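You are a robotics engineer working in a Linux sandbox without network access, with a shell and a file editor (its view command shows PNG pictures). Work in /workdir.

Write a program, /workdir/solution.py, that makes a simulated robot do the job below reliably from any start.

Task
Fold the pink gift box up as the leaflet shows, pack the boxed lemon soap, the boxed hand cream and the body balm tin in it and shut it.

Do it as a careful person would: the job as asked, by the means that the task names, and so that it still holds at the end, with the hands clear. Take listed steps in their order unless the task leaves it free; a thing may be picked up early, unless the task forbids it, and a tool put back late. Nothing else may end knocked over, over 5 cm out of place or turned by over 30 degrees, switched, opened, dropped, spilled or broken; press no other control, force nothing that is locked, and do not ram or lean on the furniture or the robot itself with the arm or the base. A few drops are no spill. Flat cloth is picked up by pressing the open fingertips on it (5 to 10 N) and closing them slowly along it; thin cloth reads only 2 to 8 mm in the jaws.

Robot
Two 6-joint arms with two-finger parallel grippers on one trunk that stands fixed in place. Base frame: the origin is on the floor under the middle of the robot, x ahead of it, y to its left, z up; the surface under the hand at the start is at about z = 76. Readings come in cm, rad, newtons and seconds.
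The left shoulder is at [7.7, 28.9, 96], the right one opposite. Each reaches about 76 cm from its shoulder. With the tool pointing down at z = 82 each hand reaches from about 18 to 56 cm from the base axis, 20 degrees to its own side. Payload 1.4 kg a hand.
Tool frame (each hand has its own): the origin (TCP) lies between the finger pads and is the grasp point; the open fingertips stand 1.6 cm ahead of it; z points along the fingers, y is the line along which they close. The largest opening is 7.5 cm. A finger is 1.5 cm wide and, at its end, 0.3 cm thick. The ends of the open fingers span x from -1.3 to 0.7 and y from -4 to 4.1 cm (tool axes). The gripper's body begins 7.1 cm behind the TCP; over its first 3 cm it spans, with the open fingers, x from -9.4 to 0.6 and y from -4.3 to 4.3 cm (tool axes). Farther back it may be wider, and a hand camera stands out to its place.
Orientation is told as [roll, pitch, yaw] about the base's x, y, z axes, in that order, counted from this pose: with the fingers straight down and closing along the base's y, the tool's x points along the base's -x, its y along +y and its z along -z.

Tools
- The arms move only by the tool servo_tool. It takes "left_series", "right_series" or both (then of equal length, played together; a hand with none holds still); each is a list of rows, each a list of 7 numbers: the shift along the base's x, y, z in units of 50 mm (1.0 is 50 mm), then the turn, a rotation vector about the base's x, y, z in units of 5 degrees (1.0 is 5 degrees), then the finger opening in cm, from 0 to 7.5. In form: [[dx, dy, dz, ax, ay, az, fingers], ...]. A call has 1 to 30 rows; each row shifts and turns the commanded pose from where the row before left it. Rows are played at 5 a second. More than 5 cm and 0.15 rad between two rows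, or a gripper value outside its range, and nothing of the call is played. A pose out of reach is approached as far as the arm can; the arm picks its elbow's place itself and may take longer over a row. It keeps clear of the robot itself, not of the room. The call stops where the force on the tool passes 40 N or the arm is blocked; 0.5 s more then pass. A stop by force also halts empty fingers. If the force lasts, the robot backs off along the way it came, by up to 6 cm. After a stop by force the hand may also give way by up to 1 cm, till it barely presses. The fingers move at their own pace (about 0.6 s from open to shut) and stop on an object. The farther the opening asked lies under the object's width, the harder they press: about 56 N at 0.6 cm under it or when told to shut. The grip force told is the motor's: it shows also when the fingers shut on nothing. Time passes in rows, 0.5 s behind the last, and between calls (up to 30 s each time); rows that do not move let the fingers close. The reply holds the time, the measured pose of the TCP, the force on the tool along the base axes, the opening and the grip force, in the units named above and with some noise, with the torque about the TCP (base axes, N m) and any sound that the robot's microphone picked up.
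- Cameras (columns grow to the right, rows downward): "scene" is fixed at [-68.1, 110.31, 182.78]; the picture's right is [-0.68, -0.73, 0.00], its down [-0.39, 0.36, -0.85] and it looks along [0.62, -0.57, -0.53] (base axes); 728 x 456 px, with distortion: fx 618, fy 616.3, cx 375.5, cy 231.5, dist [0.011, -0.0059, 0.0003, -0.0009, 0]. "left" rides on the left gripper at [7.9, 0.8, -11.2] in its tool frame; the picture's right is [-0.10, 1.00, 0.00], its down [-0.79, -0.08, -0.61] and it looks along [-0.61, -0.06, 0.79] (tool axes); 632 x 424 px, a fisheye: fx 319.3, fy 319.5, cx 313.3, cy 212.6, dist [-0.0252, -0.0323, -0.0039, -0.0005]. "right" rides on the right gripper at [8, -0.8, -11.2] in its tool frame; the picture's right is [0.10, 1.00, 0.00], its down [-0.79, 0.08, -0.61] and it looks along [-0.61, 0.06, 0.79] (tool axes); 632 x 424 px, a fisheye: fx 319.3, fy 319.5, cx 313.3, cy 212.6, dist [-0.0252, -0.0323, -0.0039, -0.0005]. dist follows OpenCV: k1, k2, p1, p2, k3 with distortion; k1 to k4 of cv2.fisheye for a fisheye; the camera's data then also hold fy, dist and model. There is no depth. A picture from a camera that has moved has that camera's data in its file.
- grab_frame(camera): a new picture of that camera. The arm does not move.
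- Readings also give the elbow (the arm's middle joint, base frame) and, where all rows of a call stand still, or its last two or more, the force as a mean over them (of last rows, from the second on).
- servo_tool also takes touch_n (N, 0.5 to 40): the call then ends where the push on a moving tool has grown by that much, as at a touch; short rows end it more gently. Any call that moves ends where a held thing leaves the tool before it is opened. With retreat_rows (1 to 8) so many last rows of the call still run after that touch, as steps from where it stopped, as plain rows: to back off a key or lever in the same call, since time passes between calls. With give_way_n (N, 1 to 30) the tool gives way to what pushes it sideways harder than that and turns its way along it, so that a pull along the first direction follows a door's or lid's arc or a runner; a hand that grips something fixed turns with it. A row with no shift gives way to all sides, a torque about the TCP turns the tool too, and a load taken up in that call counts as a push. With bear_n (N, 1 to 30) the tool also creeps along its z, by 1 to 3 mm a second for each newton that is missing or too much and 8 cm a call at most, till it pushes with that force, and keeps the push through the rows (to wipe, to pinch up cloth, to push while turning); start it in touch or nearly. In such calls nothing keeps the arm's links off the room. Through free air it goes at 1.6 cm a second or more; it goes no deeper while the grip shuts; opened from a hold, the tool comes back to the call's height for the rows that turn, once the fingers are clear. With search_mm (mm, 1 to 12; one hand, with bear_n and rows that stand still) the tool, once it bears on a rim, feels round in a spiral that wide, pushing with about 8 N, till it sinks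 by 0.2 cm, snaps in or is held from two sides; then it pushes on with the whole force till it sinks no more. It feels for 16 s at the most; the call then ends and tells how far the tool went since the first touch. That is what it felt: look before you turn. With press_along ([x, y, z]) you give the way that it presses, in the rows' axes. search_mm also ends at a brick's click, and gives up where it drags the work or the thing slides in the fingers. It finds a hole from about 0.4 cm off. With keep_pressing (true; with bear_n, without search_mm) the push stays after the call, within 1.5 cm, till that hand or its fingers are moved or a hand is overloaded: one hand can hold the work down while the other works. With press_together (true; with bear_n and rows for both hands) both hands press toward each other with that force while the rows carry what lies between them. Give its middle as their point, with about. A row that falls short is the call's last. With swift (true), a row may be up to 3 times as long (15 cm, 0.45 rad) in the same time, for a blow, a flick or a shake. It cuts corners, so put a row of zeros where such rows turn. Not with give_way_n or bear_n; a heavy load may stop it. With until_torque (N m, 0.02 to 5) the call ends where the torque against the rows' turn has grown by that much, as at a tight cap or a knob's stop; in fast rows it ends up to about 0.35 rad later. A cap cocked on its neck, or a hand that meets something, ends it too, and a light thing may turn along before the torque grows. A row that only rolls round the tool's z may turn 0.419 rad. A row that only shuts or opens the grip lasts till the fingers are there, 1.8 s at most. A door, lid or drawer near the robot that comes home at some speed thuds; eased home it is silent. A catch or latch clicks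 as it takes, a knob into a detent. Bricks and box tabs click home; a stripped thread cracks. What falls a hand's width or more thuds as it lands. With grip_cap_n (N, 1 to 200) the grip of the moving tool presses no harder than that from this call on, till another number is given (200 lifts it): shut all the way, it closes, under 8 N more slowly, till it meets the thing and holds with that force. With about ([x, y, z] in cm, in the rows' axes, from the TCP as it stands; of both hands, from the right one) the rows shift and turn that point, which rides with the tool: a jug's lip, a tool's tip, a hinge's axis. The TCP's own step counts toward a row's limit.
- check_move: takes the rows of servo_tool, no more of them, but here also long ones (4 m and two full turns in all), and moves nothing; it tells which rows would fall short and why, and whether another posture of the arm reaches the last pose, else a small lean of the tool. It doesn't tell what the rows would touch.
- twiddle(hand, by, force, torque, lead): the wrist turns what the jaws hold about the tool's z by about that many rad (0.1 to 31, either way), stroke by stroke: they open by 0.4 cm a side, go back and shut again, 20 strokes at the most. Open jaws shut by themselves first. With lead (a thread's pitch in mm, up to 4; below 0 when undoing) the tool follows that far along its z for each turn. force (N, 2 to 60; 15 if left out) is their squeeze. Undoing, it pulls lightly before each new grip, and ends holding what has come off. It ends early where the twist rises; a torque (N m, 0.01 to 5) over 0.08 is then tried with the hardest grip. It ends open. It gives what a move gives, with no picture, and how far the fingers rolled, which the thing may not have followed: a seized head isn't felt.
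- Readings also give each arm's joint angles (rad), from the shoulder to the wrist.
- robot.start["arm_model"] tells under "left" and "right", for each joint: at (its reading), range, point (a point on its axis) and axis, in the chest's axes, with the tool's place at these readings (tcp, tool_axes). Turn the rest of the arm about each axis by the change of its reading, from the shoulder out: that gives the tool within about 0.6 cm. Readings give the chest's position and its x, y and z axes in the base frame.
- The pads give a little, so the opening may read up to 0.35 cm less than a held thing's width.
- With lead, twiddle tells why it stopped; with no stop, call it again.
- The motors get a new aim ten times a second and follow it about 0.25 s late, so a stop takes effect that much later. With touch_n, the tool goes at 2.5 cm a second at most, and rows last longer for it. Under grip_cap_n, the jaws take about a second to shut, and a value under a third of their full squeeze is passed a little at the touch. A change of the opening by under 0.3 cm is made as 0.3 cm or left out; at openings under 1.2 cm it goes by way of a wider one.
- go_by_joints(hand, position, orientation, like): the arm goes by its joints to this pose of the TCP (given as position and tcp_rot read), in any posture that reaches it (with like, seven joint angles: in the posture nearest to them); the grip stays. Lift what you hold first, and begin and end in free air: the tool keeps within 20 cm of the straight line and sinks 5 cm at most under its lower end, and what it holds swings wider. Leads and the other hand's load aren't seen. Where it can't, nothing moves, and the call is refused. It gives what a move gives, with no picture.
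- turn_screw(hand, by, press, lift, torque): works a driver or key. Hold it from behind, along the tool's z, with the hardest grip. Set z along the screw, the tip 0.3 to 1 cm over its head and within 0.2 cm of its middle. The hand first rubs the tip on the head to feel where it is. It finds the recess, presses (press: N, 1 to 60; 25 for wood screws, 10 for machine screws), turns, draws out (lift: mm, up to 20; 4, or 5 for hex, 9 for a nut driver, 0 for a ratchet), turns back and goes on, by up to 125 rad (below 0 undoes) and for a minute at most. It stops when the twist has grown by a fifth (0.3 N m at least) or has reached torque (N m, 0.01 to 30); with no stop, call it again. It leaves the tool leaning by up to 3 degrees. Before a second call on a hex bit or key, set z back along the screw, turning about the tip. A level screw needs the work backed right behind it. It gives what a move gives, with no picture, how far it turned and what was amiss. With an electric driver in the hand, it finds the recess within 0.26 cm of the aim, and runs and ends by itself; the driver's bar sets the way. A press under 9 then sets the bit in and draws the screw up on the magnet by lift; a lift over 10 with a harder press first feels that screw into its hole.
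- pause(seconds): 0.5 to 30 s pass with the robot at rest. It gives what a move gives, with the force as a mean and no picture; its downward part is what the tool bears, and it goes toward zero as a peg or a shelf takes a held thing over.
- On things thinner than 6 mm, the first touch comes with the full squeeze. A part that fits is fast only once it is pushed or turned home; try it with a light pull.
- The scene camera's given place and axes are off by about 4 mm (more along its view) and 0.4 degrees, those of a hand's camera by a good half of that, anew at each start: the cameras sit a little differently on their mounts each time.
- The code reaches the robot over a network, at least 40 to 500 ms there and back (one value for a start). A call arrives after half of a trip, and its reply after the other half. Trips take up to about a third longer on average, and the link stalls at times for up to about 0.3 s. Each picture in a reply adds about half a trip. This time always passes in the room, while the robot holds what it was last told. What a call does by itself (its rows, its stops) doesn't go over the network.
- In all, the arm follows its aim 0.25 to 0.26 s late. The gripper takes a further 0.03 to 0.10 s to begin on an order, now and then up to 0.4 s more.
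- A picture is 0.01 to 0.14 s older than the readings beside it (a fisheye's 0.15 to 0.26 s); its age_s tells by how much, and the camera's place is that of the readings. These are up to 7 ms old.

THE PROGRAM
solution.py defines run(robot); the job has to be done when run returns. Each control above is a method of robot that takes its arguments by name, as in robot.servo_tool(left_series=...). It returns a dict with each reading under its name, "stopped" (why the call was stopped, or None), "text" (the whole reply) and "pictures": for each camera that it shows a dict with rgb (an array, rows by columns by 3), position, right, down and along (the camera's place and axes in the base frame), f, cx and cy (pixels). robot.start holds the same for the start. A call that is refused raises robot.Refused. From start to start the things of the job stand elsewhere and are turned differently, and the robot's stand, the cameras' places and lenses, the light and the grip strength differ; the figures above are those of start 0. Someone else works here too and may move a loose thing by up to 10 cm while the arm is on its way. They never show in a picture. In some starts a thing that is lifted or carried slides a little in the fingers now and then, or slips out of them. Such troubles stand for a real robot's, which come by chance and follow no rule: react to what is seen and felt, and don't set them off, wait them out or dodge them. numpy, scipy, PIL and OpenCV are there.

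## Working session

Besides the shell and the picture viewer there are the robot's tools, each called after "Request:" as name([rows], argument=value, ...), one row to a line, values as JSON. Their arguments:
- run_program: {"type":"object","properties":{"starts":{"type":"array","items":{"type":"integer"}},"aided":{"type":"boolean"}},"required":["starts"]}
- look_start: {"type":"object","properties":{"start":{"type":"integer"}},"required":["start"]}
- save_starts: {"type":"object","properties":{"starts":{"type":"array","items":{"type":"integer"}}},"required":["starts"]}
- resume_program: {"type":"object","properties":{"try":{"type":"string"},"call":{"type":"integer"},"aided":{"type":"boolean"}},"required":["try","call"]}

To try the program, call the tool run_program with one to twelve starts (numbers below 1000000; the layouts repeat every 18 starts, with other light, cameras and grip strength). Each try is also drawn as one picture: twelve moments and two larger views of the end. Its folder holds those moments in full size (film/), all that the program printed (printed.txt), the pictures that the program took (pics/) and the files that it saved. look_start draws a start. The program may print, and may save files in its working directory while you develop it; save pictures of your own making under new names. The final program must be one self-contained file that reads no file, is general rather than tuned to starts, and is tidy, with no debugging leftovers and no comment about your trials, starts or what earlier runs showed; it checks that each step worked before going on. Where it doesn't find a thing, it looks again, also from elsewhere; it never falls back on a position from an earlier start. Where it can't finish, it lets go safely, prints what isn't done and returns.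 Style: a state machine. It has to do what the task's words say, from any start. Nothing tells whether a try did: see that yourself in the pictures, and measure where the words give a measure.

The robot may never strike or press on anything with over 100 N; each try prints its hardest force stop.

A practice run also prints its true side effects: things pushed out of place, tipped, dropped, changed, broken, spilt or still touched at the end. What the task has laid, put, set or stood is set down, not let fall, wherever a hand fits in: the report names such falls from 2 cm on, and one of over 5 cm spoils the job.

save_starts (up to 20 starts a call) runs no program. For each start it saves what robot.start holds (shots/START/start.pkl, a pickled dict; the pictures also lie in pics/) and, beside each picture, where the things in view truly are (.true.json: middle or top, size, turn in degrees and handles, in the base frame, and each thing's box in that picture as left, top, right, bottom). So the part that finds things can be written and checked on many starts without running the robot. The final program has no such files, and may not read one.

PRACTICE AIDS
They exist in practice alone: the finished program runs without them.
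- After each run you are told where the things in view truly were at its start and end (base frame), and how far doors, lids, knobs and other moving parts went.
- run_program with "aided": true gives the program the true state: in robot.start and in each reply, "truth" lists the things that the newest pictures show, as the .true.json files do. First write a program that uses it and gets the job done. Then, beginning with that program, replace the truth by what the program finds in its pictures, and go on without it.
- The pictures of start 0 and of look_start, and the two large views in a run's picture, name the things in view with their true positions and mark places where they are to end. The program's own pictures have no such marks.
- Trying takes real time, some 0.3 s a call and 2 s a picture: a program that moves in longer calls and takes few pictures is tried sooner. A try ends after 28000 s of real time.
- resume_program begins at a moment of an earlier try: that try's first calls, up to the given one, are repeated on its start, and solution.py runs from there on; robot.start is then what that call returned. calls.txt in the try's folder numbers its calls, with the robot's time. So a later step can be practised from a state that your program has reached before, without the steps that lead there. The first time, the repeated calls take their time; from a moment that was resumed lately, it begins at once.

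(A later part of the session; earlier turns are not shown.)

Request:
run_program(starts=[216,217,220,226,228,229,230,231,232,233], aided=true)

```text
start 216: the program ran to its end; ended at 1226 s after 615 calls; force stops 0; side effects: none; picture: runs/111_start216/film.png
truly, at the start (base frame, cm): pink gift box middle [43.7, -10.3, 76.1], turned 151.0 degrees; boxed lemon soap middle [68.1, -18.4, 78.3], turned 91.0 degrees; pink gift box inside top [43.7, -10.4, 76.3], turned 151.0 degrees; boxed hand cream middle [68.4, -4.4, 78.3], turned 91.0 degrees; body balm tin middle [68.7, 8.0, 78.2], turned 89.0 degrees; pink gift box right back ear middle [28.1, -14.2, 76.1], turned to 0.0 degrees (shut 90.0, open 0.0); pink gift box back wall middle [38.2, -20.0, 76.1], turned to -0.0 degrees (shut 90.0, open 0.0); pink gift box right lid wing middle [23.5, -24.4, 76.1], turned to 0.0 degrees (shut 90.0, open 0.0); pink gift box right side middle [33.5, -4.5, 76.1], turned to 0.0 degrees (shut 90.0, open 0.0); pink gift box right front ear middle [39.1, 5.3, 76.1], turned to -0.0 degrees (shut 90.0, open 0.0); pink gift box lid middle [33.0, -29.4, 76.1], turned to -0.0 degrees (shut 90.0, open 0.0); pink gift box left back ear middle [48.4, -25.7, 76.1], turned to 0.0 degrees (shut 90.0, open 0.0); pink gift box lid flap middle [27.9, -38.3, 76.1], turned to 0.0 degrees (shut 90.0, open 0.0); pink gift box left lid wing middle [42.1, -34.9, 76.1], turned to 0.0 degrees (shut 90.0, open 0.0); pink gift box front wall middle [49.3, -0.5, 76.1], turned to -0.0 degrees (shut 90.0, open 0.0); pink gift box left side middle [53.9, -16.0, 76.1], turned to 0.0 degrees (shut 90.0, open 0.0)
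truly, at the end (base frame, cm): pink gift box middle [32.8, -2.5, 76.1], turned 178.0 degrees; pink gift box wall top middle [33.1, 5.8, 81.3], turned to 83.0 degrees (shut 90.0, open 0.0); pink gift box front wall middle [33.1, 6.2, 78.7], turned to 89.5 degrees (shut 90.0, open 0.0); pink gift box inner wall middle [33.1, 5.5, 78.8], turned to 96.2 degrees (shut 90.0, open 0.0); pink gift box right side middle [23.7, -2.1, 78.7], turned to 91.4 degrees (shut 90.0, open 0.0); pink gift box right lid wing middle [24.1, -2.4, 79.0], turned to 89.7 degrees (shut 90.0, open 0.0); pink gift box lid middle [32.7, -3.1, 81.0], turned to 92.4 degrees (shut 90.0, open 0.0); pink gift box back wall middle [32.4, -11.2, 78.7], turned to 89.4 degrees (shut 90.0, open 0.0); pink gift box left side middle [41.9, -2.9, 78.7], turned to 89.4 degrees (shut 90.0, open 0.0); gift box leaflet middle [48.7, 46.3, 89.3], turned -72.0 degrees
truly, parts that move: pink gift box right back ear turns from 90 (shut) to 0 (open) degrees: 0 at the start, -27.9 to 149.9 on the way, 89.6 at the end; pink gift box back wall turns from 90 (shut) to 0 (open) degrees: -0 at the start, -2 to 90.5 on the way, 89.4 at the end; pink gift box right lid wing turns from 90 (shut) to 0 (open) degrees: 0 at the start, 0 to 154 on the way, 89.7 at the end; pink gift box right side turns from 90 (shut) to 0 (open) degrees: 0 at the start, 0 to 146.7 on the way, 91.4 at the end; pink gift box right front ear turns from 90 (shut) to 0 (open) degrees: -0 at the start, -27.9 to 150.9 on the way, 89.6 at the end; pink gift box lid turns from 90 (shut) to 0 (open) degrees: -0 at the start, -0.8 to 92.4 on the way, 92.4 at the end; pink gift box left back ear turns from 90 (shut) to 0 (open) degrees: 0 at the start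, -24.1 to 149.8 on the way, 89.6 at the end; pink gift box lid flap turns from 90 (shut) to 0 (open) degrees: 0 at the start, -15.1 to 120.6 on the way, 87.8 at the end

start 217: the program ran to its end; ended at 1380 s after 669 calls; force stops 0; side effects: none; picture: runs/111_start217/film.png
truly, at the start (base frame, cm): pink gift box middle [25.4, -6.9, 76.1], turned 172.0 degrees; boxed lemon soap middle [49.9, 7.8, 78.3], turned -89.0 degrees; pink gift box inside top [25.3, -7.1, 76.3], turned 172.0 degrees; boxed hand cream middle [49.7, -6.2, 78.3], turned -89.0 degrees; body balm tin middle [49.4, -18.7, 78.2], turned -91.0 degrees; pink gift box wall top middle [27.4, 7.1, 76.1], turned to -0.0 degrees (shut 90.0, open 0.0); pink gift box front wall middle [27.0, 4.2, 76.1], turned to -0.0 degrees (shut 90.0, open 0.0); pink gift box left back ear middle [35.3, -19.6, 76.1], turned to 0.0 degrees (shut 90.0, open 0.0); pink gift box inner wall middle [27.8, 9.9, 76.1], turned to -0.0 degrees (shut 90.0, open 0.0); pink gift box left lid wing middle [32.7, -30.5, 76.1], turned to 0.0 degrees (shut 90.0, open 0.0); pink gift box back wall middle [23.7, -18.0, 76.1], turned to -0.0 degrees (shut 90.0, open 0.0); pink gift box right front ear middle [15.4, 5.9, 76.1], turned to -0.0 degrees (shut 90.0, open 0.0); pink gift box left front ear middle [38.6, 2.6, 76.1], turned to -0.0 degrees (shut 90.0, open 0.0); pink gift box lid middle [22.2, -28.6, 76.1], turned to -0.0 degrees (shut 90.0, open 0.0); pink gift box left side middle [37.0, -8.6, 76.1], turned to 0.0 degrees (shut 90.0, open 0.0); pink gift box right side middle [13.8, -5.2, 76.1], turned to 0.0 degrees (shut 90.0, open 0.0)
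truly, at the end (base frame, cm): pink gift box middle [33.4, -6.3, 76.1], turned -178.0 degrees; pink gift box wall top middle [33.1, 2.1, 81.3], turned to 84.1 degrees (shut 90.0, open 0.0); pink gift box right front ear middle [26.8, 1.8, 78.7], turned to 89.6 degrees (shut 90.0, open 0.0); pink gift box front wall middle [33.1, 2.4, 78.7], turned to 89.5 degrees (shut 90.0, open 0.0); pink gift box inner wall middle [33.1, 1.7, 78.8], turned to 95.1 degrees (shut 90.0, open 0.0); pink gift box lid flap middle [33.1, 1.3, 78.8], turned to 88.4 degrees (shut 90.0, open 0.0); pink gift box back wall middle [33.7, -15.0, 78.7], turned to 89.4 degrees (shut 90.0, open 0.0); pink gift box right back ear middle [27.4, -14.9, 78.7], turned to 89.6 degrees (shut 90.0, open 0.0); gift box leaflet middle [41.8, 44.5, 89.3], turned -91.0 degrees; pink gift box right lid wing middle [24.7, -6.9, 79.1], turned to 88.8 degrees (shut 90.0, open 0.0); pink gift box right side middle [24.2, -6.6, 78.7], turned to 89.5 degrees (shut 90.0, open 0.0); pink gift box lid middle [33.4, -6.8, 81.1], turned to 91.7 degrees (shut 90.0, open 0.0); pink gift box left side middle [42.6, -5.9, 78.7], turned to 89.3 degrees (shut 90.0, open 0.0); gift board middle [50.0, -4.8, 76.5], turned -91.0 degrees; eye pencil middle [61.9, -11.8, 83.5], turned -89.0 degrees; rubber mallet middle [58.0, -53.5, 78.9], turned 2.0 degrees
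truly, parts that move: pink gift box wall top turns from 90 (shut) to 0 (open) degrees: -0 at the start, -0.1 to 87.4 on the way, 84.1 at the end; pink gift box front wall turns from 90 (shut) to 0 (open) degrees: -0 at the start, -0.3 to 90.6 on the way, 89.5 at the end; pink gift box left back ear turns from 90 (shut) to 0 (open) degrees: 0 at the start, -25.6 to 149.3 on the way, 89.6 at the end; pink gift box inner wall turns from 90 (shut) to 0 (open) degrees: -0 at the start, -0 to 129.7 on the way, 95.1 at the end; pink gift box left lid wing turns from 90 (shut) to 0 (open) degrees: 0 at the start, -0.2 to 154.4 on the way, 89.6 at the end; pink gift box back wall turns from 90 (shut) to 0 (open) degrees: -0 at the start, -2 to 90.5 on the way, 89.4 at the end; pink gift box right front ear turns from 90 (shut) to 0 (open) degrees: -0 at the start, -49.6 to 151.7 on the way, 89.6 at the end; pink gift box left front ear turns from 90 (shut) to 0 (open) degrees: -0 at the start, -25.7 to 157.1 on the way, 89.6 at the end

start 220: the program ran to its end; ended at 988 s after 548 calls; force stops 0; side effects: none; picture: runs/111_start220/film.png
truly, at the start (base frame, cm): pink gift box middle [29.9, -6.0, 76.1], turned -161.0 degrees; boxed lemon soap middle [55.3, -19.2, 78.3], turned 87.0 degrees; pink gift box inside top [30.0, -6.2, 76.3], turned -161.0 degrees; boxed hand cream middle [56.5, -5.3, 78.3], turned 87.0 degrees; body balm tin middle [57.6, 7.2, 78.2], turned 85.0 degrees; pink gift box left front ear middle [37.4, 8.4, 76.1], turned to -0.0 degrees (shut 90.0, open 0.0); pink gift box lid middle [37.0, -26.8, 76.1], turned to 0.0 degrees (shut 90.0, open 0.0); pink gift box back wall middle [33.6, -16.6, 76.1], turned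 to -0.0 degrees (shut 90.0, open 0.0); pink gift box wall top middle [25.4, 7.4, 76.1], turned to -0.0 degrees (shut 90.0, open 0.0); pink gift box inner wall middle [24.5, 10.1, 76.1], turned to -0.0 degrees (shut 90.0, open 0.0); pink gift box front wall middle [26.3, 4.6, 76.1], turned to -0.0 degrees (shut 90.0, open 0.0); pink gift box right lid wing middle [27.0, -30.5, 76.1], turned to 0.0 degrees (shut 90.0, open 0.0); pink gift box right back ear middle [22.5, -20.3, 76.1], turned to 0.0 degrees (shut 90.0, open 0.0); pink gift box left lid wing middle [47.2, -23.6, 76.1], turned to 0.0 degrees (shut 90.0, open 0.0); pink gift box left side middle [41.0, -2.2, 76.1], turned to 0.0 degrees (shut 90.0, open 0.0); pink gift box lid flap middle [40.3, -36.4, 76.1], turned to 0.0 degrees (shut 90.0, open 0.0)
truly, at the end (base frame, cm): pink gift box middle [32.9, -2.0, 76.1], turned 179.0 degrees; pink gift box wall top middle [33.0, 6.4, 81.3], turned to 83.2 degrees (shut 90.0, open 0.0); pink gift box right front ear middle [26.8, 6.4, 78.7], turned to 89.6 degrees (shut 90.0, open 0.0); pink gift box front wall middle [33.0, 6.7, 78.7], turned to 89.5 degrees (shut 90.0, open 0.0); pink gift box inner wall middle [33.0, 6.0, 78.8], turned to 95.9 degrees (shut 90.0, open 0.0); pink gift box right side middle [23.8, -1.9, 78.7], turned to 89.8 degrees (shut 90.0, open 0.0); pink gift box right lid wing middle [24.2, -2.2, 79.0], turned to 89.3 degrees (shut 90.0, open 0.0); pink gift box lid middle [32.9, -2.5, 81.0], turned to 92.3 degrees (shut 90.0, open 0.0); pink gift box back wall middle [32.8, -10.7, 78.7], turned to 89.4 degrees (shut 90.0, open 0.0); pink gift box left lid wing middle [41.6, -2.3, 79.0], turned to 89.9 degrees (shut 90.0, open 0.0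); pink gift box left side middle [42.1, -2.1, 78.7], turned to 89.4 degrees (shut 90.0, open 0.0); gift box leaflet middle [44.2, 50.7, 89.3], turned -104.0 degrees; gift board middle [56.4, -6.8, 76.5], turned 85.0 degrees
truly, parts that move: pink gift box left front ear turns from 90 (shut) to 0 (open) degrees: -0 at the start, -28.1 to 149.8 on the way, 89.6 at the end; pink gift box lid turns from 90 (shut) to 0 (open) degrees: 0 at the start, -1 to 92.3 on the way, 92.3 at the end; pink gift box back wall turns from 90 (shut) to 0 (open) degrees: -0 at the start, -2.1 to 90.5 on the way, 89.4 at the end; pink gift box wall top turns from 90 (shut) to 0 (open) degrees: -0 at the start, -0.4 to 86 on the way, 83.2 at the end; pink gift box inner wall turns from 90 (shut) to 0 (open) degrees: -0 at the start, -0 to 128 on the way, 95.9 at the end; pink gift box front wall turns from 90 (shut) to 0 (open) degrees: -0 at the start, -0.1 to 90.6 on the way, 89.5 at the end; pink gift box right lid wing turns from 90 (shut) to 0 (open) degrees: 0 at the start, -0.5 to 154.3 on the way, 89.3 at the end; pink gift box right back ear turns from 90 (shut) to 0 (open) degrees: 0 at the start, -21.9 to 149.9 on the way, 89.6 at the end

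start 226: the program ran to its end; ended at 1155 s after 580 calls; force stops 0; side effects: none; picture: runs/111_start226/film.png
truly, at the start (base frame, cm): pink gift box middle [37.6, 6.0, 76.1], turned 151.0 degrees; boxed lemon soap middle [62.5, 15.8, 78.3], turned -86.0 degrees; pink gift box inside top [37.5, 5.9, 76.3], turned 151.0 degrees; boxed hand cream middle [62.9, 1.8, 78.3], turned -86.0 degrees; body balm tin middle [63.2, -10.7, 78.2], turned -88.0 degrees; pink gift box lid middle [26.9, -13.1, 76.1], turned to -0.0 degrees (shut 90.0, open 0.0); pink gift box right side middle [27.3, 11.7, 76.1], turned to 0.0 degrees (shut 90.0, open 0.0); pink gift box right front ear middle [32.8, 21.5, 76.1], turned to -0.0 degrees (shut 90.0, open 0.0); pink gift box left lid wing middle [36.0, -18.6, 76.1], turned to 0.0 degrees (shut 90.0, open 0.0); pink gift box back wall middle [32.1, -3.8, 76.1], turned to -0.0 degrees (shut 90.0, open 0.0); pink gift box left back ear middle [42.3, -9.5, 76.1], turned to 0.0 degrees (shut 90.0, open 0.0); pink gift box lid flap middle [21.9, -22.1, 76.1], turned to 0.0 degrees (shut 90.0, open 0.0); pink gift box front wall middle [43.0, 15.8, 76.1], turned to -0.0 degrees (shut 90.0, open 0.0); pink gift box right lid wing middle [17.4, -8.2, 76.1], turned to 0.0 degrees (shut 90.0, open 0.0); pink gift box wall top middle [44.4, 18.3, 76.1], turned to -0.0 degrees (shut 90.0, open 0.0); pink gift box right back ear middle [21.9, 2.0, 76.1], turned to 0.0 degrees (shut 90.0, open 0.0)
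truly, at the end (base frame, cm): pink gift box middle [32.8, -2.4, 76.1], turned 180.0 degrees; pink gift box wall top middle [32.8, 5.9, 81.3], turned to 85.7 degrees (shut 90.0, open 0.0); pink gift box right front ear middle [26.6, 5.9, 78.7], turned to 89.6 degrees (shut 90.0, open 0.0); pink gift box front wall middle [32.8, 6.2, 78.7], turned to 89.5 degrees (shut 90.0, open 0.0); pink gift box inner wall middle [32.8, 5.5, 78.8], turned to 93.4 degrees (shut 90.0, open 0.0); pink gift box lid flap middle [32.8, 5.1, 78.7], turned to 87.7 degrees (shut 90.0, open 0.0); pink gift box right side middle [23.6, -2.4, 78.7], turned to 90.1 degrees (shut 90.0, open 0.0); pink gift box right lid wing middle [24.1, -2.7, 79.1], turned to 89.1 degrees (shut 90.0, open 0.0); pink gift box lid middle [32.8, -3.0, 81.0], turned to 92.3 degrees (shut 90.0, open 0.0); pink gift box back wall middle [32.8, -11.1, 78.7], turned to 89.1 degrees (shut 90.0, open 0.0); pink gift box right back ear middle [26.5, -10.8, 78.7], turned to 89.6 degrees (shut 90.0, open 0.0); pink gift box left side middle [42.0, -2.4, 78.7], turned to 89.4 degrees (shut 90.0, open 0.0); gift box leaflet middle [43.0, 52.0, 89.3], turned -83.0 degrees
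truly, parts that move: pink gift box lid turns from 90 (shut) to 0 (open) degrees: -0 at the start, -0.9 to 92.3 on the way, 92.3 at the end; pink gift box right side turns from 90 (shut) to 0 (open) degrees: 0 at the start, 0 to 145.2 on the way, 90.1 at the end; pink gift box right front ear turns from 90 (shut) to 0 (open) degrees: -0 at the start, -24.6 to 151.1 on the way, 89.6 at the end; pink gift box left lid wing turns from 90 (shut) to 0 (open) degrees: 0 at the start, 0 to 154.6 on the way, 89.6 at the end; pink gift box back wall turns from 90 (shut) to 0 (open) degrees: -0 at the start, -2 to 90.5 on the way, 89.1 at the end; pink gift box left back ear turns from 90 (shut) to 0 (open) degrees: 0 at the start, -7.8 to 150 on the way, 89.5 at the end; pink gift box lid flap turns from 90 (shut) to 0 (open) degrees: 0 at the start, -14 to 118.6 on the way, 87.7 at the end; pink gift box front wall turns from 90 (shut) to 0 (open) degrees: -0 at the start, -0.1 to 90.6 on the way, 89.5 at the end

start 228: the program ran to its end; ended at 1178 s after 551 calls; force stops 0; side effects: none; picture: runs/111_start228/film.png
truly, at the start (base frame, cm): pink gift box middle [33.8, -4.4, 76.1], turned 158.0 degrees; boxed lemon soap middle [54.6, -5.2, 78.3], turned -90.0 degrees; pink gift box inside top [33.7, -4.5, 76.3], turned 158.0 degrees; boxed hand cream middle [54.1, -19.2, 78.3], turned -90.0 degrees; body balm tin middle [53.6, -31.7, 78.2], turned -92.0 degrees; pink gift box right side middle [23.0, 0.1, 76.1], turned to 0.0 degrees (shut 90.0, open 0.0); pink gift box right front ear middle [27.3, 10.5, 76.1], turned to -0.0 degrees (shut 90.0, open 0.0); pink gift box front wall middle [38.1, 6.0, 76.1], turned to -0.0 degrees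 (shut 90.0, open 0.0); pink gift box wall top middle [39.2, 8.7, 76.1], turned to -0.0 degrees (shut 90.0, open 0.0); pink gift box inner wall middle [40.3, 11.3, 76.1], turned to -0.0 degrees (shut 90.0, open 0.0); pink gift box right back ear middle [18.7, -10.2, 76.1], turned to 0.0 degrees (shut 90.0, open 0.0); pink gift box back wall middle [29.5, -14.8, 76.1], turned to -0.0 degrees (shut 90.0, open 0.0); pink gift box left side middle [44.6, -8.8, 76.1], turned to 0.0 degrees (shut 90.0, open 0.0); pink gift box left front ear middle [48.9, 1.6, 76.1], turned to -0.0 degrees (shut 90.0, open 0.0); pink gift box lid flap middle [21.6, -34.1, 76.1], turned to 0.0 degrees (shut 90.0, open 0.0); pink gift box left back ear middle [40.4, -19.2, 76.1], turned to 0.0 degrees (shut 90.0, open 0.0)
truly, at the end (base frame, cm): pink gift box middle [33.2, -8.5, 76.1], turned 176.0 degrees; pink gift box right front ear middle [27.5, 0.3, 78.7], turned to 89.6 degrees (shut 90.0, open 0.0); pink gift box wall top middle [33.7, -0.1, 81.3], turned to 83.1 degrees (shut 90.0, open 0.0); pink gift box back wall middle [32.6, -17.2, 78.7], turned to 88.1 degrees (shut 90.0, open 0.0); pink gift box right back ear middle [26.3, -16.4, 78.7], turned to 89.5 degrees (shut 90.0, open 0.0); pink gift box front wall middle [33.7, 0.2, 78.7], turned to 89.5 degrees (shut 90.0, open 0.0); pink gift box inner wall middle [33.7, -0.5, 78.8], turned to 96.0 degrees (shut 90.0, open 0.0); gift box leaflet middle [39.2, 43.9, 89.3], turned -100.0 degrees; pink gift box lid middle [33.1, -9.1, 81.0], turned to 93.8 degrees (shut 90.0, open 0.0); pink gift box right side middle [24.0, -7.9, 78.7], turned to 89.5 degrees (shut 90.0, open 0.0); pink gift box right lid wing middle [24.4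, -8.3, 79.0], turned to 89.7 degrees (shut 90.0, open 0.0); pink gift box left lid wing middle [41.8, -9.4, 79.0], turned to 89.9 degrees (shut 90.0, open 0.0); pink gift box left side middle [42.3, -9.1, 78.7], turned to 89.5 degrees (shut 90.0, open 0.0); gift board middle [54.7, -17.7, 76.5], turned -94.0 degrees
truly, parts that move: pink gift box right side turns from 90 (shut) to 0 (open) degrees: 0 at the start, 0 to 145.1 on the way, 89.5 at the end; pink gift box right front ear turns from 90 (shut) to 0 (open) degrees: -0 at the start, -24.6 to 152.5 on the way, 89.6 at the end; pink gift box front wall turns from 90 (shut) to 0 (open) degrees: -0 at the start, -0.1 to 90.6 on the way, 89.5 at the end; pink gift box wall top turns from 90 (shut) to 0 (open) degrees: -0 at the start, -0 to 86.1 on the way, 83.1 at the end; pink gift box inner wall turns from 90 (shut) to 0 (open) degrees: -0 at the start, -0 to 130.7 on the way, 96 at the end; pink gift box right back ear turns from 90 (shut) to 0 (open) degrees: 0 at the start, -24.5 to 149.7 on the way, 89.5 at the end; pink gift box back wall turns from 90 (shut) to 0 (open) degrees: -0 at the start, -2 to 90.5 on the way, 88.1 at the end; pink gift box left side turns from 90 (shut) to 0 (open) degrees: 0 at the start, 0 to 145.9 on the way, 89.5 at the end

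start 229: the program ran to its end; ended at 1196 s after 558 calls; force stops 0; side effects: none; picture: runs/111_start229/film.png
truly, at the start (base frame, cm): pink gift box middle [31.8, 6.3, 76.1], turned 156.0 degrees; boxed lemon soap middle [56.9, 12.6, 78.3], turned -93.0 degrees; pink gift box inside top [31.8, 6.1, 76.3], turned 156.0 degrees; boxed hand cream middle [55.8, -1.4, 78.3], turned -93.0 degrees; body balm tin middle [54.8, -13.8, 78.2], turned -95.0 degrees; pink gift box left lid wing middle [32.3, -18.4, 76.1], turned to 0.0 degrees (shut 90.0, open 0.0); pink gift box front wall middle [36.5, 16.5, 76.1], turned to -0.0 degrees (shut 90.0, open 0.0); pink gift box lid middle [22.7, -13.7, 76.1], turned to -0.0 degrees (shut 90.0, open 0.0); pink gift box right front ear middle [25.9, 21.4, 76.1], turned to -0.0 degrees (shut 90.0, open 0.0); pink gift box wall top middle [37.7, 19.1, 76.1], turned to -0.0 degrees (shut 90.0, open 0.0); pink gift box left back ear middle [37.8, -8.7, 76.1], turned to 0.0 degrees (shut 90.0, open 0.0); pink gift box right side middle [21.2, 11.2, 76.1], turned to 0.0 degrees (shut 90.0, open 0.0); pink gift box back wall middle [27.2, -3.9, 76.1], turned to -0.0 degrees (shut 90.0, open 0.0); pink gift box inner wall middle [38.9, 21.7, 76.1], turned to -0.0 degrees (shut 90.0, open 0.0); pink gift box lid flap middle [18.5, -23.0, 76.1], turned to 0.0 degrees (shut 90.0, open 0.0); pink gift box left front ear middle [47.1, 11.7, 76.1], turned to -0.0 degrees (shut 90.0, open 0.0)
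truly, at the end (base frame, cm): pink gift box middle [32.9, -2.2, 76.1], turned -179.0 degrees; pink gift box wall top middle [32.8, 6.2, 81.3], turned to 84.3 degrees (shut 90.0, open 0.0); pink gift box right front ear middle [26.6, 6.1, 78.7], turned to 89.6 degrees (shut 90.0, open 0.0); pink gift box front wall middle [32.8, 6.5, 78.7], turned to 89.5 degrees (shut 90.0, open 0.0); pink gift box inner wall middle [32.8, 5.8, 78.8], turned to 94.8 degrees (shut 90.0, open 0.0); pink gift box right side middle [23.7, -2.3, 78.7], turned to 90.1 degrees (shut 90.0, open 0.0); pink gift box right lid wing middle [24.2, -2.5, 79.0], turned to 89.3 degrees (shut 90.0, open 0.0); pink gift box lid middle [32.9, -2.7, 81.0], turned to 92.2 degrees (shut 90.0, open 0.0); pink gift box back wall middle [33.0, -10.9, 78.7], turned to 89.7 degrees (shut 90.0, open 0.0); pink gift box right back ear middle [26.7, -10.6, 78.7], turned to 89.6 degrees (shut 90.0, open 0.0); pink gift box left side middle [42.1, -2.1, 78.7], turned to 89.4 degrees (shut 90.0, open 0.0); gift box leaflet middle [43.0, 47.9, 89.3], turned -91.0 degrees; gift board middle [55.9, 0.1, 76.5], turned -95.0 degrees
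truly, parts that move: pink gift box left lid wing turns from 90 (shut) to 0 (open) degrees: 0 at the start, -0.3 to 154.6 on the way, 89.6 at the end; pink gift box front wall turns from 90 (shut) to 0 (open) degrees: -0 at the start, -0.2 to 90.6 on the way, 89.5 at the end; pink gift box lid turns from 90 (shut) to 0 (open) degrees: -0 at the start, -1 to 92.2 on the way, 92.2 at the end; pink gift box right front ear turns from 90 (shut) to 0 (open) degrees: -0 at the start, -21.4 to 150.2 on the way, 89.6 at the end; pink gift box wall top turns from 90 (shut) to 0 (open) degrees: -0 at the start, -0.1 to 87.5 on the way, 84.3 at the end; pink gift box left back ear turns from 90 (shut) to 0 (open) degrees: 0 at the start, -25.9 to 150.3 on the way, 89.6 at the end; pink gift box right side turns from 90 (shut) to 0 (open) degrees: 0 at the start, 0 to 143.9 on the way, 90.1 at the end; pink gift box back wall turns from 90 (shut) to 0 (open) degrees: -0 at the start, -2.3 to 90.5 on the way, 89.7 at the end

start 230: the program ran to its end; ended at 1174 s after 535 calls; force stops 0; side effects: none; picture: runs/111_start230/film.png
truly, at the start (base frame, cm): pink gift box middle [39.0, -9.6, 76.1], turned 170.0 degrees; boxed lemon soap middle [61.9, 11.3, 78.3], turned -91.0 degrees; pink gift box inside top [38.9, -9.8, 76.3], turned 170.0 degrees; boxed hand cream middle [61.1, -2.7, 78.3], turned -91.0 degrees; body balm tin middle [60.5, -15.2, 78.2], turned -93.0 degrees; pink gift box right back ear middle [25.4, -18.5, 76.1], turned to 0.0 degrees (shut 90.0, open 0.0); pink gift box right side middle [27.4, -7.5, 76.1], turned to 0.0 degrees (shut 90.0, open 0.0); pink gift box back wall middle [36.9, -20.7, 76.1], turned to -0.0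 degrees (shut 90.0, open 0.0); pink gift box right front ear middle [29.5, 3.5, 76.1], turned to -0.0 degrees (shut 90.0, open 0.0); pink gift box right lid wing middle [24.4, -29.6, 76.1], turned to 0.0 degrees (shut 90.0, open 0.0); pink gift box lid middle [35.0, -31.2, 76.1], turned to 0.0 degrees (shut 90.0, open 0.0); pink gift box front wall middle [41.0, 1.4, 76.1], turned to -0.0 degrees (shut 90.0, open 0.0); pink gift box wall top middle [41.5, 4.2, 76.1], turned to -0.0 degrees (shut 90.0, open 0.0); pink gift box inner wall middle [42.0, 7.0, 76.1], turned to -0.0 degrees (shut 90.0, open 0.0); pink gift box left back ear middle [48.4, -22.8, 76.1], turned to 0.0 degrees (shut 90.0, open 0.0); pink gift box left side middle [50.5, -11.8, 76.1], turned to 0.0 degrees (shut 90.0, open 0.0)
truly, at the end (base frame, cm): pink gift box middle [33.3, -5.7, 76.1], turned -178.0 degrees; pink gift box wall top middle [33.0, 2.7, 81.3], turned to 84.9 degrees (shut 90.0, open 0.0); pink gift box right front ear middle [26.7, 2.4, 78.7], turned to 89.6 degrees (shut 90.0, open 0.0); pink gift box front wall middle [32.9, 3.0, 78.7], turned to 89.5 degrees (shut 90.0, open 0.0); pink gift box inner wall middle [33.0, 2.3, 78.8], turned to 94.2 degrees (shut 90.0, open 0.0); pink gift box back wall middle [33.6, -14.4, 78.7], turned to 89.4 degrees (shut 90.0, open 0.0); pink gift box right back ear middle [27.3, -14.3, 78.7], turned to 89.6 degrees (shut 90.0, open 0.0); pink gift box left back ear middle [39.9, -13.8, 78.7], turned to 89.6 degrees (shut 90.0, open 0.0); pink gift box right side middle [24.1, -6.0, 78.7], turned to 89.5 degrees (shut 90.0, open 0.0); pink gift box right lid wing middle [24.7, -6.3, 79.0], turned to 92.3 degrees (shut 90.0, open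 0.0); pink gift box lid middle [33.3, -6.2, 81.0], turned to 92.1 degrees (shut 90.0, open 0.0); gift box leaflet middle [44.6, 47.3, 89.3], turned -102.0 degrees; pink gift box left lid wing middle [42.0, -5.6, 79.0], turned to 90.2 degrees (shut 90.0, open 0.0); pink gift box left side middle [42.5, -5.3, 78.7], turned to 89.4 degrees (shut 90.0, open 0.0)
truly, parts that move: pink gift box right back ear turns from 90 (shut) to 0 (open) degrees: 0 at the start, -20.5 to 150 on the way, 89.6 at the end; pink gift box right side turns from 90 (shut) to 0 (open) degrees: 0 at the start, 0 to 143.7 on the way, 89.5 at the end; pink gift box back wall turns from 90 (shut) to 0 (open) degrees: -0 at the start, -2 to 90.5 on the way, 89.4 at the end; pink gift box right front ear turns from 90 (shut) to 0 (open) degrees: -0 at the start, -20.6 to 150.8 on the way, 89.6 at the end; pink gift box right lid wing turns from 90 (shut) to 0 (open) degrees: 0 at the start, 0 to 155.1 on the way, 92.3 at the end; pink gift box lid turns from 90 (shut) to 0 (open) degrees: 0 at the start, -2 to 92.1 on the way, 92.1 at the end; pink gift box front wall turns from 90 (shut) to 0 (open) degrees: -0 at the start, -0.1 to 90.6 on the way, 89.5 at the end; pink gift box wall top turns from 90 (shut) to 0 (open) degrees: -0 at the start, -0.1 to 87.5 on the way, 84.9 at the end

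start 231: the program ran to its end; ended at 1102 s after 547 calls; force stops 0; side effects: none; picture: runs/111_start231/film.png
truly, at the start (base frame, cm): pink gift box middle [35.4, 8.5, 76.1], turned 168.0 degrees; boxed lemon soap middle [57.7, 16.4, 78.3], turned -92.0 degrees; pink gift box inside top [35.3, 8.4, 76.3], turned 168.0 degrees; boxed hand cream middle [56.7, 2.4, 78.3], turned -92.0 degrees; body balm tin middle [55.9, -10.1, 78.2], turned -94.0 degrees; pink gift box right side middle [23.9, 10.9, 76.1], turned to 0.0 degrees (shut 90.0, open 0.0); pink gift box front wall middle [37.7, 19.5, 76.1], turned to -0.0 degrees (shut 90.0, open 0.0); pink gift box right front ear middle [26.2, 21.9, 76.1], turned to -0.0 degrees (shut 90.0, open 0.0); pink gift box wall top middle [38.2, 22.3, 76.1], turned to -0.0 degrees (shut 90.0, open 0.0); pink gift box inner wall middle [38.8, 25.1, 76.1], turned to -0.0 degrees (shut 90.0, open 0.0); pink gift box right back ear middle [21.7, 0.0, 76.1], turned to 0.0 degrees (shut 90.0, open 0.0); pink gift box back wall middle [33.1, -2.5, 76.1], turned to -0.0 degrees (shut 90.0, open 0.0); pink gift box right lid wing middle [20.4, -11.1, 76.1], turned to 0.0 degrees (shut 90.0, open 0.0); pink gift box lid middle [30.9, -13.0, 76.1], turned to 0.0 degrees (shut 90.0, open 0.0); pink gift box left side middle [46.9, 6.1, 76.1], turned to 0.0 degrees (shut 90.0, open 0.0); pink gift box left front ear middle [49.1, 17.2, 76.1], turned to -0.0 degrees (shut 90.0, open 0.0)
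truly, at the end (base frame, cm): pink gift box middle [33.1, -2.6, 76.1], turned -180.0 degrees; pink gift box wall top middle [33.0, 5.8, 81.3], turned to 82.3 degrees (shut 90.0, open 0.0); pink gift box right front ear middle [26.8, 5.7, 78.7], turned to 89.6 degrees (shut 90.0, open 0.0); pink gift box front wall middle [33.0, 6.1, 78.7], turned to 89.5 degrees (shut 90.0, open 0.0); pink gift box inner wall middle [33.0, 5.4, 78.8], turned to 96.8 degrees (shut 90.0, open 0.0); pink gift box right side middle [23.9, -2.6, 78.7], turned to 89.5 degrees (shut 90.0, open 0.0); pink gift box right lid wing middle [24.3, -2.9, 79.0], turned to 88.4 degrees (shut 90.0, open 0.0); pink gift box lid middle [33.1, -3.1, 81.0], turned to 92.4 degrees (shut 90.0, open 0.0); pink gift box back wall middle [33.2, -11.3, 78.7], turned to 89.2 degrees (shut 90.0, open 0.0); pink gift box right back ear middle [26.8, -10.9, 78.7], turned to 89.6 degrees (shut 90.0, open 0.0); pink gift box left lid wing middle [41.8, -2.8, 79.0], turned to 89.6 degrees (shut 90.0, open 0.0); pink gift box left side middle [42.3, -2.5, 78.7], turned to 89.4 degrees (shut 90.0, open 0.0); gift box leaflet middle [40.6, 53.9, 89.3], turned -97.0 degrees; gift board middle [56.8, 3.9, 76.5], turned -94.0 degrees; rubber mallet middle [63.0, -43.5, 78.9], turned 2.0 degrees
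truly, parts that move: pink gift box right side turns from 90 (shut) to 0 (open) degrees: 0 at the start, 0 to 145.5 on the way, 89.5 at the end; pink gift box front wall turns from 90 (shut) to 0 (open) degrees: -0 at the start, -0.2 to 90.6 on the way, 89.5 at the end; pink gift box right front ear turns from 90 (shut) to 0 (open) degrees: -0 at the start, -25.4 to 150.8 on the way, 89.6 at the end; pink gift box wall top turns from 90 (shut) to 0 (open) degrees: -0 at the start, -0 to 85.2 on the way, 82.3 at the end; pink gift box inner wall turns from 90 (shut) to 0 (open) degrees: -0 at the start, -0 to 130.6 on the way, 96.8 at the end; pink gift box right back ear turns from 90 (shut) to 0 (open) degrees: 0 at the start, -25.4 to 149.6 on the way, 89.6 at the end; pink gift box back wall turns from 90 (shut) to 0 (open) degrees: -0 at the start, -2 to 90.5 on the way, 89.2 at the end; pink gift box right lid wing turns from 90 (shut) to 0 (open) degrees: 0 at the start, -0.2 to 152.7 on the way, 88.4 at the end

start 232: the program ran to its end; ended at 1559 s after 592 calls; force stops 0; side effects: none; picture: runs/111_start232/film.png
truly, at the start (base frame, cm): pink gift box middle [29.8, -14.9, 76.1], turned -160.0 degrees; boxed lemon soap middle [56.6, 7.1, 78.3], turned -85.0 degrees; pink gift box inside top [29.9, -15.1, 76.3], turned -160.0 degrees; boxed hand cream middle [57.4, -6.9, 78.3], turned -85.0 degrees; body balm tin middle [58.0, -19.3, 78.2], turned -87.0 degrees; pink gift box back wall middle [33.8, -25.5, 76.1], turned to -0.0 degrees (shut 90.0, open 0.0); pink gift box inner wall middle [23.9, 0.9, 76.1], turned to 0.0 degrees (shut 90.0, open 0.0); pink gift box wall top middle [24.9, -1.7, 76.1], turned to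 -0.0 degrees (shut 90.0, open 0.0); pink gift box right back ear middle [22.8, -29.5, 76.1], turned to 0.0 degrees (shut 90.0, open 0.0); pink gift box front wall middle [25.9, -4.4, 76.1], turned to -0.0 degrees (shut 90.0, open 0.0); pink gift box left front ear middle [36.8, -0.3, 76.1], turned to -0.0 degrees (shut 90.0, open 0.0); pink gift box lid middle [37.5, -35.5, 76.1], turned to 0.0 degrees (shut 90.0, open 0.0); pink gift box right side middle [18.8, -19.0, 76.1], turned to 0.0 degrees (shut 90.0, open 0.0); pink gift box left back ear middle [44.7, -21.3, 76.1], turned to 0.0 degrees (shut 90.0, open 0.0); pink gift box right lid wing middle [27.6, -39.5, 76.1], turned to 0.0 degrees (shut 90.0, open 0.0); pink gift box left side middle [40.8, -10.8, 76.1], turned to 0.0 degrees (shut 90.0, open 0.0)
truly, at the end (base frame, cm): pink gift box middle [32.9, -2.0, 76.1], turned 177.0 degrees; boxed lemon soap middle [56.6, 7.1, 78.3], turned -85.0 degrees; pink gift box inside top [32.9, -2.1, 76.3], turned 177.0 degrees; boxed hand cream middle [37.7, -1.9, 77.6], turned 88.0 degrees; body balm tin middle [30.0, 1.6, 77.5], turned 89.0 degrees; pink gift box lid flap middle [31.6, -26.9, 91.8], turned to 55.4 degrees (shut 90.0, open 0.0); pink gift box lid middle [31.9, -20.8, 84.6], turned to -0.0 degrees (shut 90.0, open 0.0); pink gift box left lid wing middle [40.7, -20.3, 86.3], turned to 90.0 degrees (shut 90.0, open 0.0); pink gift box wall top middle [33.3, 6.4, 81.3], turned to 85.9 degrees (shut 90.0, open 0.0); pink gift box right lid wing middle [23.3, -19.4, 86.3], turned to 89.4 degrees (shut 90.0, open 0.0); pink gift box right front ear middle [27.1, 6.7, 78.7], turned to 89.6 degrees (shut 90.0, open 0.0); pink gift box front wall middle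 [33.3, 6.7, 78.7], turned to 89.5 degrees (shut 90.0, open 0.0); pink gift box inner wall middle [33.3, 6.0, 78.8], turned to 93.3 degrees (shut 90.0, open 0.0); pink gift box left front ear middle [39.5, 6.1, 78.7], turned to 89.6 degrees (shut 90.0, open 0.0); pink gift box right side middle [23.7, -1.5, 78.7], turned to 90.1 degrees (shut 90.0, open 0.0); gift box leaflet middle [45.3, 37.7, 89.3], turned -85.0 degrees
truly, parts that move: pink gift box back wall turns from 90 (shut) to 0 (open) degrees: -0 at the start, -2.1 to 90.5 on the way, 39.4 at the end; pink gift box inner wall turns from 90 (shut) to 0 (open) degrees: 0 at the start, 0 to 127.4 on the way, 93.3 at the end; pink gift box wall top turns from 90 (shut) to 0 (open) degrees: -0 at the start, -0 to 87.5 on the way, 85.9 at the end; pink gift box right back ear turns from 90 (shut) to 0 (open) degrees: 0 at the start, -21 to 149.6 on the way, 86.6 at the end; pink gift box front wall turns from 90 (shut) to 0 (open) degrees: -0 at the start, -0.2 to 90.6 on the way, 89.5 at the end; pink gift box left front ear turns from 90 (shut) to 0 (open) degrees: -0 at the start, -28.1 to 147 on the way, 89.6 at the end; pink gift box lid turns from 90 (shut) to 0 (open) degrees: 0 at the start, -0.9 to 12.5 on the way, -0 at the end; pink gift box right side turns from 90 (shut) to 0 (open) degrees: 0 at the start, 0 to 143.9 on the way, 90.1 at the end

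start 233: the program ran to its end; ended at 1049 s after 557 calls; force stops 0; side effects: none; picture: runs/111_start233/film.png
truly, at the start (base frame, cm): pink gift box middle [38.4, -7.7, 76.1], turned -173.0 degrees; boxed lemon soap middle [59.6, -1.6, 78.3], turned -79.0 degrees; pink gift box inside top [38.4, -7.8, 76.3], turned -173.0 degrees; boxed hand cream middle [61.8, -15.4, 78.3], turned -79.0 degrees; body balm tin middle [63.9, -27.7, 78.2], turned -81.0 degrees; pink gift box right front ear middle [25.5, 2.2, 76.1], turned to -0.0 degrees (shut 90.0, open 0.0); pink gift box right back ear middle [28.1, -20.1, 76.1], turned to 0.0 degrees (shut 90.0, open 0.0); pink gift box back wall middle [39.7, -18.8, 76.1], turned to -0.0 degrees (shut 90.0, open 0.0); pink gift box right lid wing middle [30.4, -31.0, 76.1], turned to 0.0 degrees (shut 90.0, open 0.0); pink gift box wall top middle [36.7, 6.4, 76.1], turned to -0.0 degrees (shut 90.0, open 0.0); pink gift box front wall middle [37.1, 3.5, 76.1], turned to -0.0 degrees (shut 90.0, open 0.0); pink gift box inner wall middle [36.4, 9.2, 76.1], turned to -0.0 degrees (shut 90.0, open 0.0); pink gift box lid middle [40.9, -29.4, 76.1], turned to 0.0 degrees (shut 90.0, open 0.0); pink gift box right side middle [26.7, -9.0, 76.1], turned to 0.0 degrees (shut 90.0, open 0.0); pink gift box lid flap middle [42.1, -39.6, 76.1], turned to 0.0 degrees (shut 90.0, open 0.0); pink gift box left back ear middle [51.3, -17.4, 76.1], turned to 0.0 degrees (shut 90.0, open 0.0)
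truly, at the end (base frame, cm): pink gift box middle [33.1, -6.0, 76.1], turned -178.0 degrees; pink gift box wall top middle [32.7, 2.4, 81.3], turned to 82.4 degrees (shut 90.0, open 0.0); pink gift box right front ear middle [26.5, 2.1, 78.7], turned to 89.6 degrees (shut 90.0, open 0.0); pink gift box front wall middle [32.7, 2.7, 78.7], turned to 89.5 degrees (shut 90.0, open 0.0); pink gift box inner wall middle [32.7, 2.0, 78.8], turned to 96.7 degrees (shut 90.0, open 0.0); pink gift box back wall middle [33.4, -14.6, 78.7], turned to 89.7 degrees (shut 90.0, open 0.0); pink gift box right back ear middle [27.1, -14.6, 78.7], turned to 89.6 degrees (shut 90.0, open 0.0); pink gift box right lid wing middle [24.3, -6.6, 79.1], turned to 88.9 degrees (shut 90.0, open 0.0); pink gift box right side middle [23.9, -6.3, 78.7], turned to 89.7 degrees (shut 90.0, open 0.0); pink gift box lid middle [33.1, -6.5, 81.1], turned to 91.5 degrees (shut 90.0, open 0.0); gift box leaflet middle [47.4, 42.1, 89.3], turned -96.0 degrees; pink gift box left lid wing middle [41.8, -5.8, 79.1], turned to 90.2 degrees (shut 90.0, open 0.0); pink gift box left side middle [42.2, -5.6, 78.7], turned to 89.3 degrees (shut 90.0, open 0.0); gift board middle [61.6, -13.9, 76.5], turned -81.0 degrees
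truly, parts that move: pink gift box right front ear turns from 90 (shut) to 0 (open) degrees: -0 at the start, -21.4 to 151 on the way, 89.6 at the end; pink gift box right back ear turns from 90 (shut) to 0 (open) degrees: 0 at the start, -21.3 to 149.4 on the way, 89.6 at the end; pink gift box back wall turns from 90 (shut) to 0 (open) degrees: -0 at the start, -2 to 90.5 on the way, 89.7 at the end; pink gift box right lid wing turns from 90 (shut) to 0 (open) degrees: 0 at the start, -0.2 to 153.3 on the way, 88.9 at the end; pink gift box wall top turns from 90 (shut) to 0 (open) degrees: -0 at the start, -0.3 to 84.5 on the way, 82.4 at the end; pink gift box front wall turns from 90 (shut) to 0 (open) degrees: -0 at the start, -0.1 to 90.6 on the way, 89.5 at the end; pink gift box inner wall turns from 90 (shut) to 0 (open) degrees: -0 at the start, -0 to 128.2 on the way, 96.7 at the end; pink gift box lid turns from 90 (shut) to 0 (open) degrees: 0 at the start, -1.1 to 91.5 on the way, 91.5 at the end
```

```bash
cd /workdir/dev; cat brief.sh; for d in ../runs/111_*; do echo "== $d"; grep -E "TEXT|Setback|Stopped|While|END|Traceback|FORCE" $d/log.txt | grep -v "heard: click" | cut -c1-170 | head -14; done
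```

```text
#!/bin/bash
# one line per start: ops, plus troubles
for d in /workdir/runs/$(printf %03d $1)_start${2:-*}; do echo "== ${d##*/}"; grep -E "^> |^## RECOVER|Setback|Stopped|While|FORCE|INJECT|UNSEEN|TEXT|^END|Error" $d/log.txt | grep -v "heard: click" | sed -E 's/^> ([a-z_]+).* (@[0-9]+) t[0-9]+$/\1\2/' | awk '/^[a-z_]+@/{printf "%s ",$0;next}{print "\n   " substr($0,1,170)}' | sed 's/loosen/lo/g;s/_side/S/g;s/turn_ear/ear/g;s/carry_box/carry/g;s/drag_blank/drag/g;s/_front/F/g;s/pack_good/pack/g;s/fold_//g;s/level_wall_top/level/;s/hold_tray/hold/g' | grep -v '^$'; done
== ../runs/111_start216
  TEXT 320 stopped in row 3 (left hand): the held thing left the tool; the commanded p [2.44, 0.0] [0. 1.]
END DONE calls 615 sim 1226 real 1103 fw90 wt83 iw96 bw89 l92 f88 Fs89? Ffe90 Fbe90 Fw89? Ns91 Nfe90 Nbe90? Nw90
== ../runs/111_start217
END DONE calls 669 sim 1380 real 1249 fw90 wt84 iw95 bw89 l92 f88 Fs89? Ffe90 Fbe90 Fw90 Ns90 Nfe90? Nbe90 Nw89
== ../runs/111_start220
END DONE calls 548 sim 988 real 917 fw90 wt83 iw96 bw89 l92 f88 Fs89? Ffe90 Fbe90? Fw90? Ns90 Nfe90 Nbe90 Nw89
== ../runs/111_start226
  TEXT 324 stopped in row 3 (left hand): the held thing left the tool; the commanded p [2.29, 0.0] [1. 1.]
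  TEXT 503 stopped in row 11 (left hand): the held thing left the tool; the commanded  [1.22, 6.18] [2. 1.]
Setback: stopped in row 11 (left hand): the held thing left the tool; the commanded pose is now the measured one.
END DONE calls 580 sim 1155 real 1061 fw90 wt86 iw93 bw89 l92 f88 Fs89? Ffe90 Fbe90? Fw90 Ns90 Nfe90 Nbe90 Nw89
== ../runs/111_start228
END DONE calls 551 sim 1178 real 1025 fw90 wt83 iw96 bw88 l94 f86 Fs90? Ffe90 Fbe90 Fw90? Ns90? Nfe90 Nbe90 Nw90?
== ../runs/111_start229
END DONE calls 558 sim 1196 real 1069 fw90 wt84 iw95 bw90 l92 f88 Fs89? Ffe90 Fbe90 Fw90? Ns90 Nfe90 Nbe90 Nw89
== ../runs/111_start230
END DONE calls 535 sim 1173 real 1015 fw90 wt85 iw94 bw89 l92? f88 Fs89? Ffe90 Fbe90 Fw90? Ns90 Nfe90 Nbe90 Nw92
== ../runs/111_start231
END DONE calls 547 sim 1102 real 946 fw90 wt82 iw97 bw89 l92 f88 Fs89? Ffe90 Fbe90? Fw90? Ns90 Nfe90 Nbe90 Nw88
== ../runs/111_start232
Setback: the left arm finds no free way.
Setback: the left arm finds no free way.
Setback: the left arm finds no free way.
Setback: the left arm finds no free way.
Setback: the left arm finds no free way.
Setback: the left arm finds no free way.
Setback: the left arm finds no free way.
Setback: the left arm finds no free way.
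Setback: the left arm finds no free way.
Setback: the left arm finds no free way.
Setback: the left arm finds no free way.
Setback: the left arm finds no free way.
Stopped: packing the lemon soap was tried 12 times. Not done: the goods are packed; the lid is shut.
END PACK calls 592 sim 1559 real 1610 fw90 wt86 iw93 bw39? f55 Fs89? Ffe90 Fbe87? Fw90 Ns90 Nfe90 Nbe87? Nw89
== ../runs/111_start233
END DONE calls 557 sim 1049 real 953 fw90 wt82 iw97 bw90 l92? f89 Fs89? Ffe90 Fbe90 Fw90? Ns90 Nfe90 Nbe90 Nw89
```

```bash
cd /workdir/dev; export OMP_NUM_THREADS=1; awk '/## PACK/,0' ../runs/111_start232/log.txt | grep -v "look@" | cut -c1-110 | head -18; echo; awk '/## PACK/,/## LID/' ../runs/111_start226/log.txt | grep -v "look@\|^  = " | cut -c1-120; ls ../runs/111_start232/m5[0-4]*.pkl
```

```text
## PACK @451 t864 fw90 wt86 iw93 bw39 f55 Fs89 Ffe90 Fbe87 Fw90? Ns90 Nfe90? Nbe87 Nw89? [32.9 -2.  -3. ] []
  good hand cream [57.5 -6.6 76.9 95.2] [57.4, -6.9, 78.3] -85.0 0
> pack_good hand cream [57.5 -6.6 76.9  1.7] @455 t877
  = fw90 wt86 iw93 bw39 f55? Fs89 Ffe90 Fbe87 Fw90 Ns90 Nfe90? Nbe87 Nw89? [32.9 -2.  -3. ]
  good hand cream [37.8 -1.9 76.2 87.9] [37.7, -1.9, 77.6] 88.0 0
  good body balm tin [ 58.4 -19.3  76.9   0.3] [58.0, -19.3, 78.2] -87.0 0
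> pack_good body balm tin [ 58.4 -19.3  76.9   0. ] @474 t908
  = fw90 wt86 iw93 bw39 f55? Fs89 Ffe90 Fbe87 Fw90? Ns90 Nfe90? Nbe87 Nw89 [32.9 -2.  -3. ]
  good body balm tin [ 29.9   1.5  76.2 -21. ] [30.0, 1.6, 77.5] 89.0 0
Setback: the left arm finds no free way.
## RECOVER @494 t941 fw90 wt86 iw93 bw39 f55 Fs89? Ffe90 Fbe87? Fw90 Ns90 Nfe90? Nbe87? Nw89 [32.9 -2.  -3. ] 
## PACK @502 t989 fw90 wt86 iw93 bw39 f55? Fs89 Ffe90? Fbe87 Fw90 Ns90 Nfe90? Nbe87 Nw89 [32.9 -2.  -3. ] []
Setback: the left arm finds no free way.
## RECOVER @504 t995 fw90 wt86 iw93 bw39? f55 Fs89? Ffe90 Fbe87? Fw90 Ns90 Nfe90 Nbe87? Nw89 [32.9 -2.  -3. ] 
## PACK @510 t1040 fw90 wt86 iw93 bw39 f55? Fs89 Ffe90? Fbe87 Fw90 Ns90 Nfe90? Nbe87 Nw89 [32.9 -2.  -3. ] []
Setback: the left arm finds no free way.
## RECOVER @512 t1046 fw90 wt86 iw93 bw39? f55 Fs89? Ffe90 Fbe87? Fw90 Ns90 Nfe90 Nbe87? Nw89 [32.9 -2.  -3. ]
## PACK @518 t1091 fw90 wt86 iw93 bw39 f55? Fs89 Ffe90 Fbe87 Fw90 Ns90 Nfe90? Nbe87 Nw89? [32.9 -2.  -3. ] []

## PACK @432 t871 fw89 wt87 iw92 bw40 f58 Fs89 Ffe90 Fbe87? Fw90? Ns90 Nfe90 Nbe87 Nw89? [32.9 -2.3 -3. ] []
  good hand cream [ 63.    2.   76.6 -86.6] [62.9, 1.8, 78.3] -86.0 0
> pack_good hand cream [63.   2.  76.6 -1.5] @435 t881
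  good hand cream [47.1 17.8 76.2 57. ] [47.2, 17.4, 77.3] 58.0 0
  good hand cream [47.1 17.8 76.  57.5] [47.2, 17.4, 77.3] 58.0 0
> pack_good hand cream [47.1 17.8 76.   1. ] @457 t922
  good hand cream [37.6 -2.3 76.1 87.9] [37.7, -2.5, 77.6] -92.0 0
  good body balm tin [ 63.1 -10.6  76.9  -3.4] [63.3, -10.7, 78.2] -88.0 0
> pack_good body balm tin [ 63.1 -10.6  76.9  -0.1] @477 t963
  good body balm tin [29.9  1.8 76.2  5.3] [30.1, 1.5, 77.5] -28.0 0
  good lemon soap [62.5 16.2 76.9 93.5] [62.5, 15.7, 78.3] -86.0 0
> pack_good lemon soap [62.5 16.2 76.9  1.6] @497 t1000
  TEXT 503 stopped in row 11 (left hand): the held thing left the tool; the commanded  [1.22, 6.18] [2. 1.]
Setback: stopped in row 11 (left hand): the held thing left the tool; the commanded pose is now the measured one.
## RECOVER @503 t1013 fw89 wt87 iw92 bw40 f58 Fs89 Ffe90 Fbe87 Fw90? Ns90? Nfe90 Nbe87? Nw89? [32.9 -2.3 -3. ] [1.22, 6.
## PACK @513 t1038 fw89 wt87 iw92 bw40 f58? Fs89 Ffe90? Fbe87 Fw90 Ns90 Nfe90? Nbe87 Nw89 [32.9 -2.3 -3. ] []
  good lemon soap [49.4  2.7 75.8 62.2] [49.1, 2.4, 77.3] -119.0 0
  good lemon soap [49.2  2.7 75.8 61. ] [49.1, 2.4, 77.3] -119.0 0
> pack_good lemon soap [49.2  2.7 75.8  1.1] @523 t1062
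  good lemon soap [30.4 -5.8 76.1 -2.9] [30.1, -5.9, 77.6] 177.0 0
## LID @539 t1084 fw89 wt87 iw92 bw40 f58 Fs89 Ffe90? Fbe87 Fw90? Ns90 Nfe90 Nbe87 Nw89? [32.9 -2.3 -3. ] []
../runs/111_start232/m502.pkl
../runs/111_start232/m504.pkl
../runs/111_start232/m510.pkl
../runs/111_start232/m512.pkl
../runs/111_start232/m518.pkl
../runs/111_start232/m520.pkl
../runs/111_start232/m526.pkl
../runs/111_start232/m528.pkl
../runs/111_start232/m534.pkl
../runs/111_start232/m536.pkl
../runs/111_start232/m54.pkl
../runs/111_start232/m542.pkl
../runs/111_start232/m544.pkl
```

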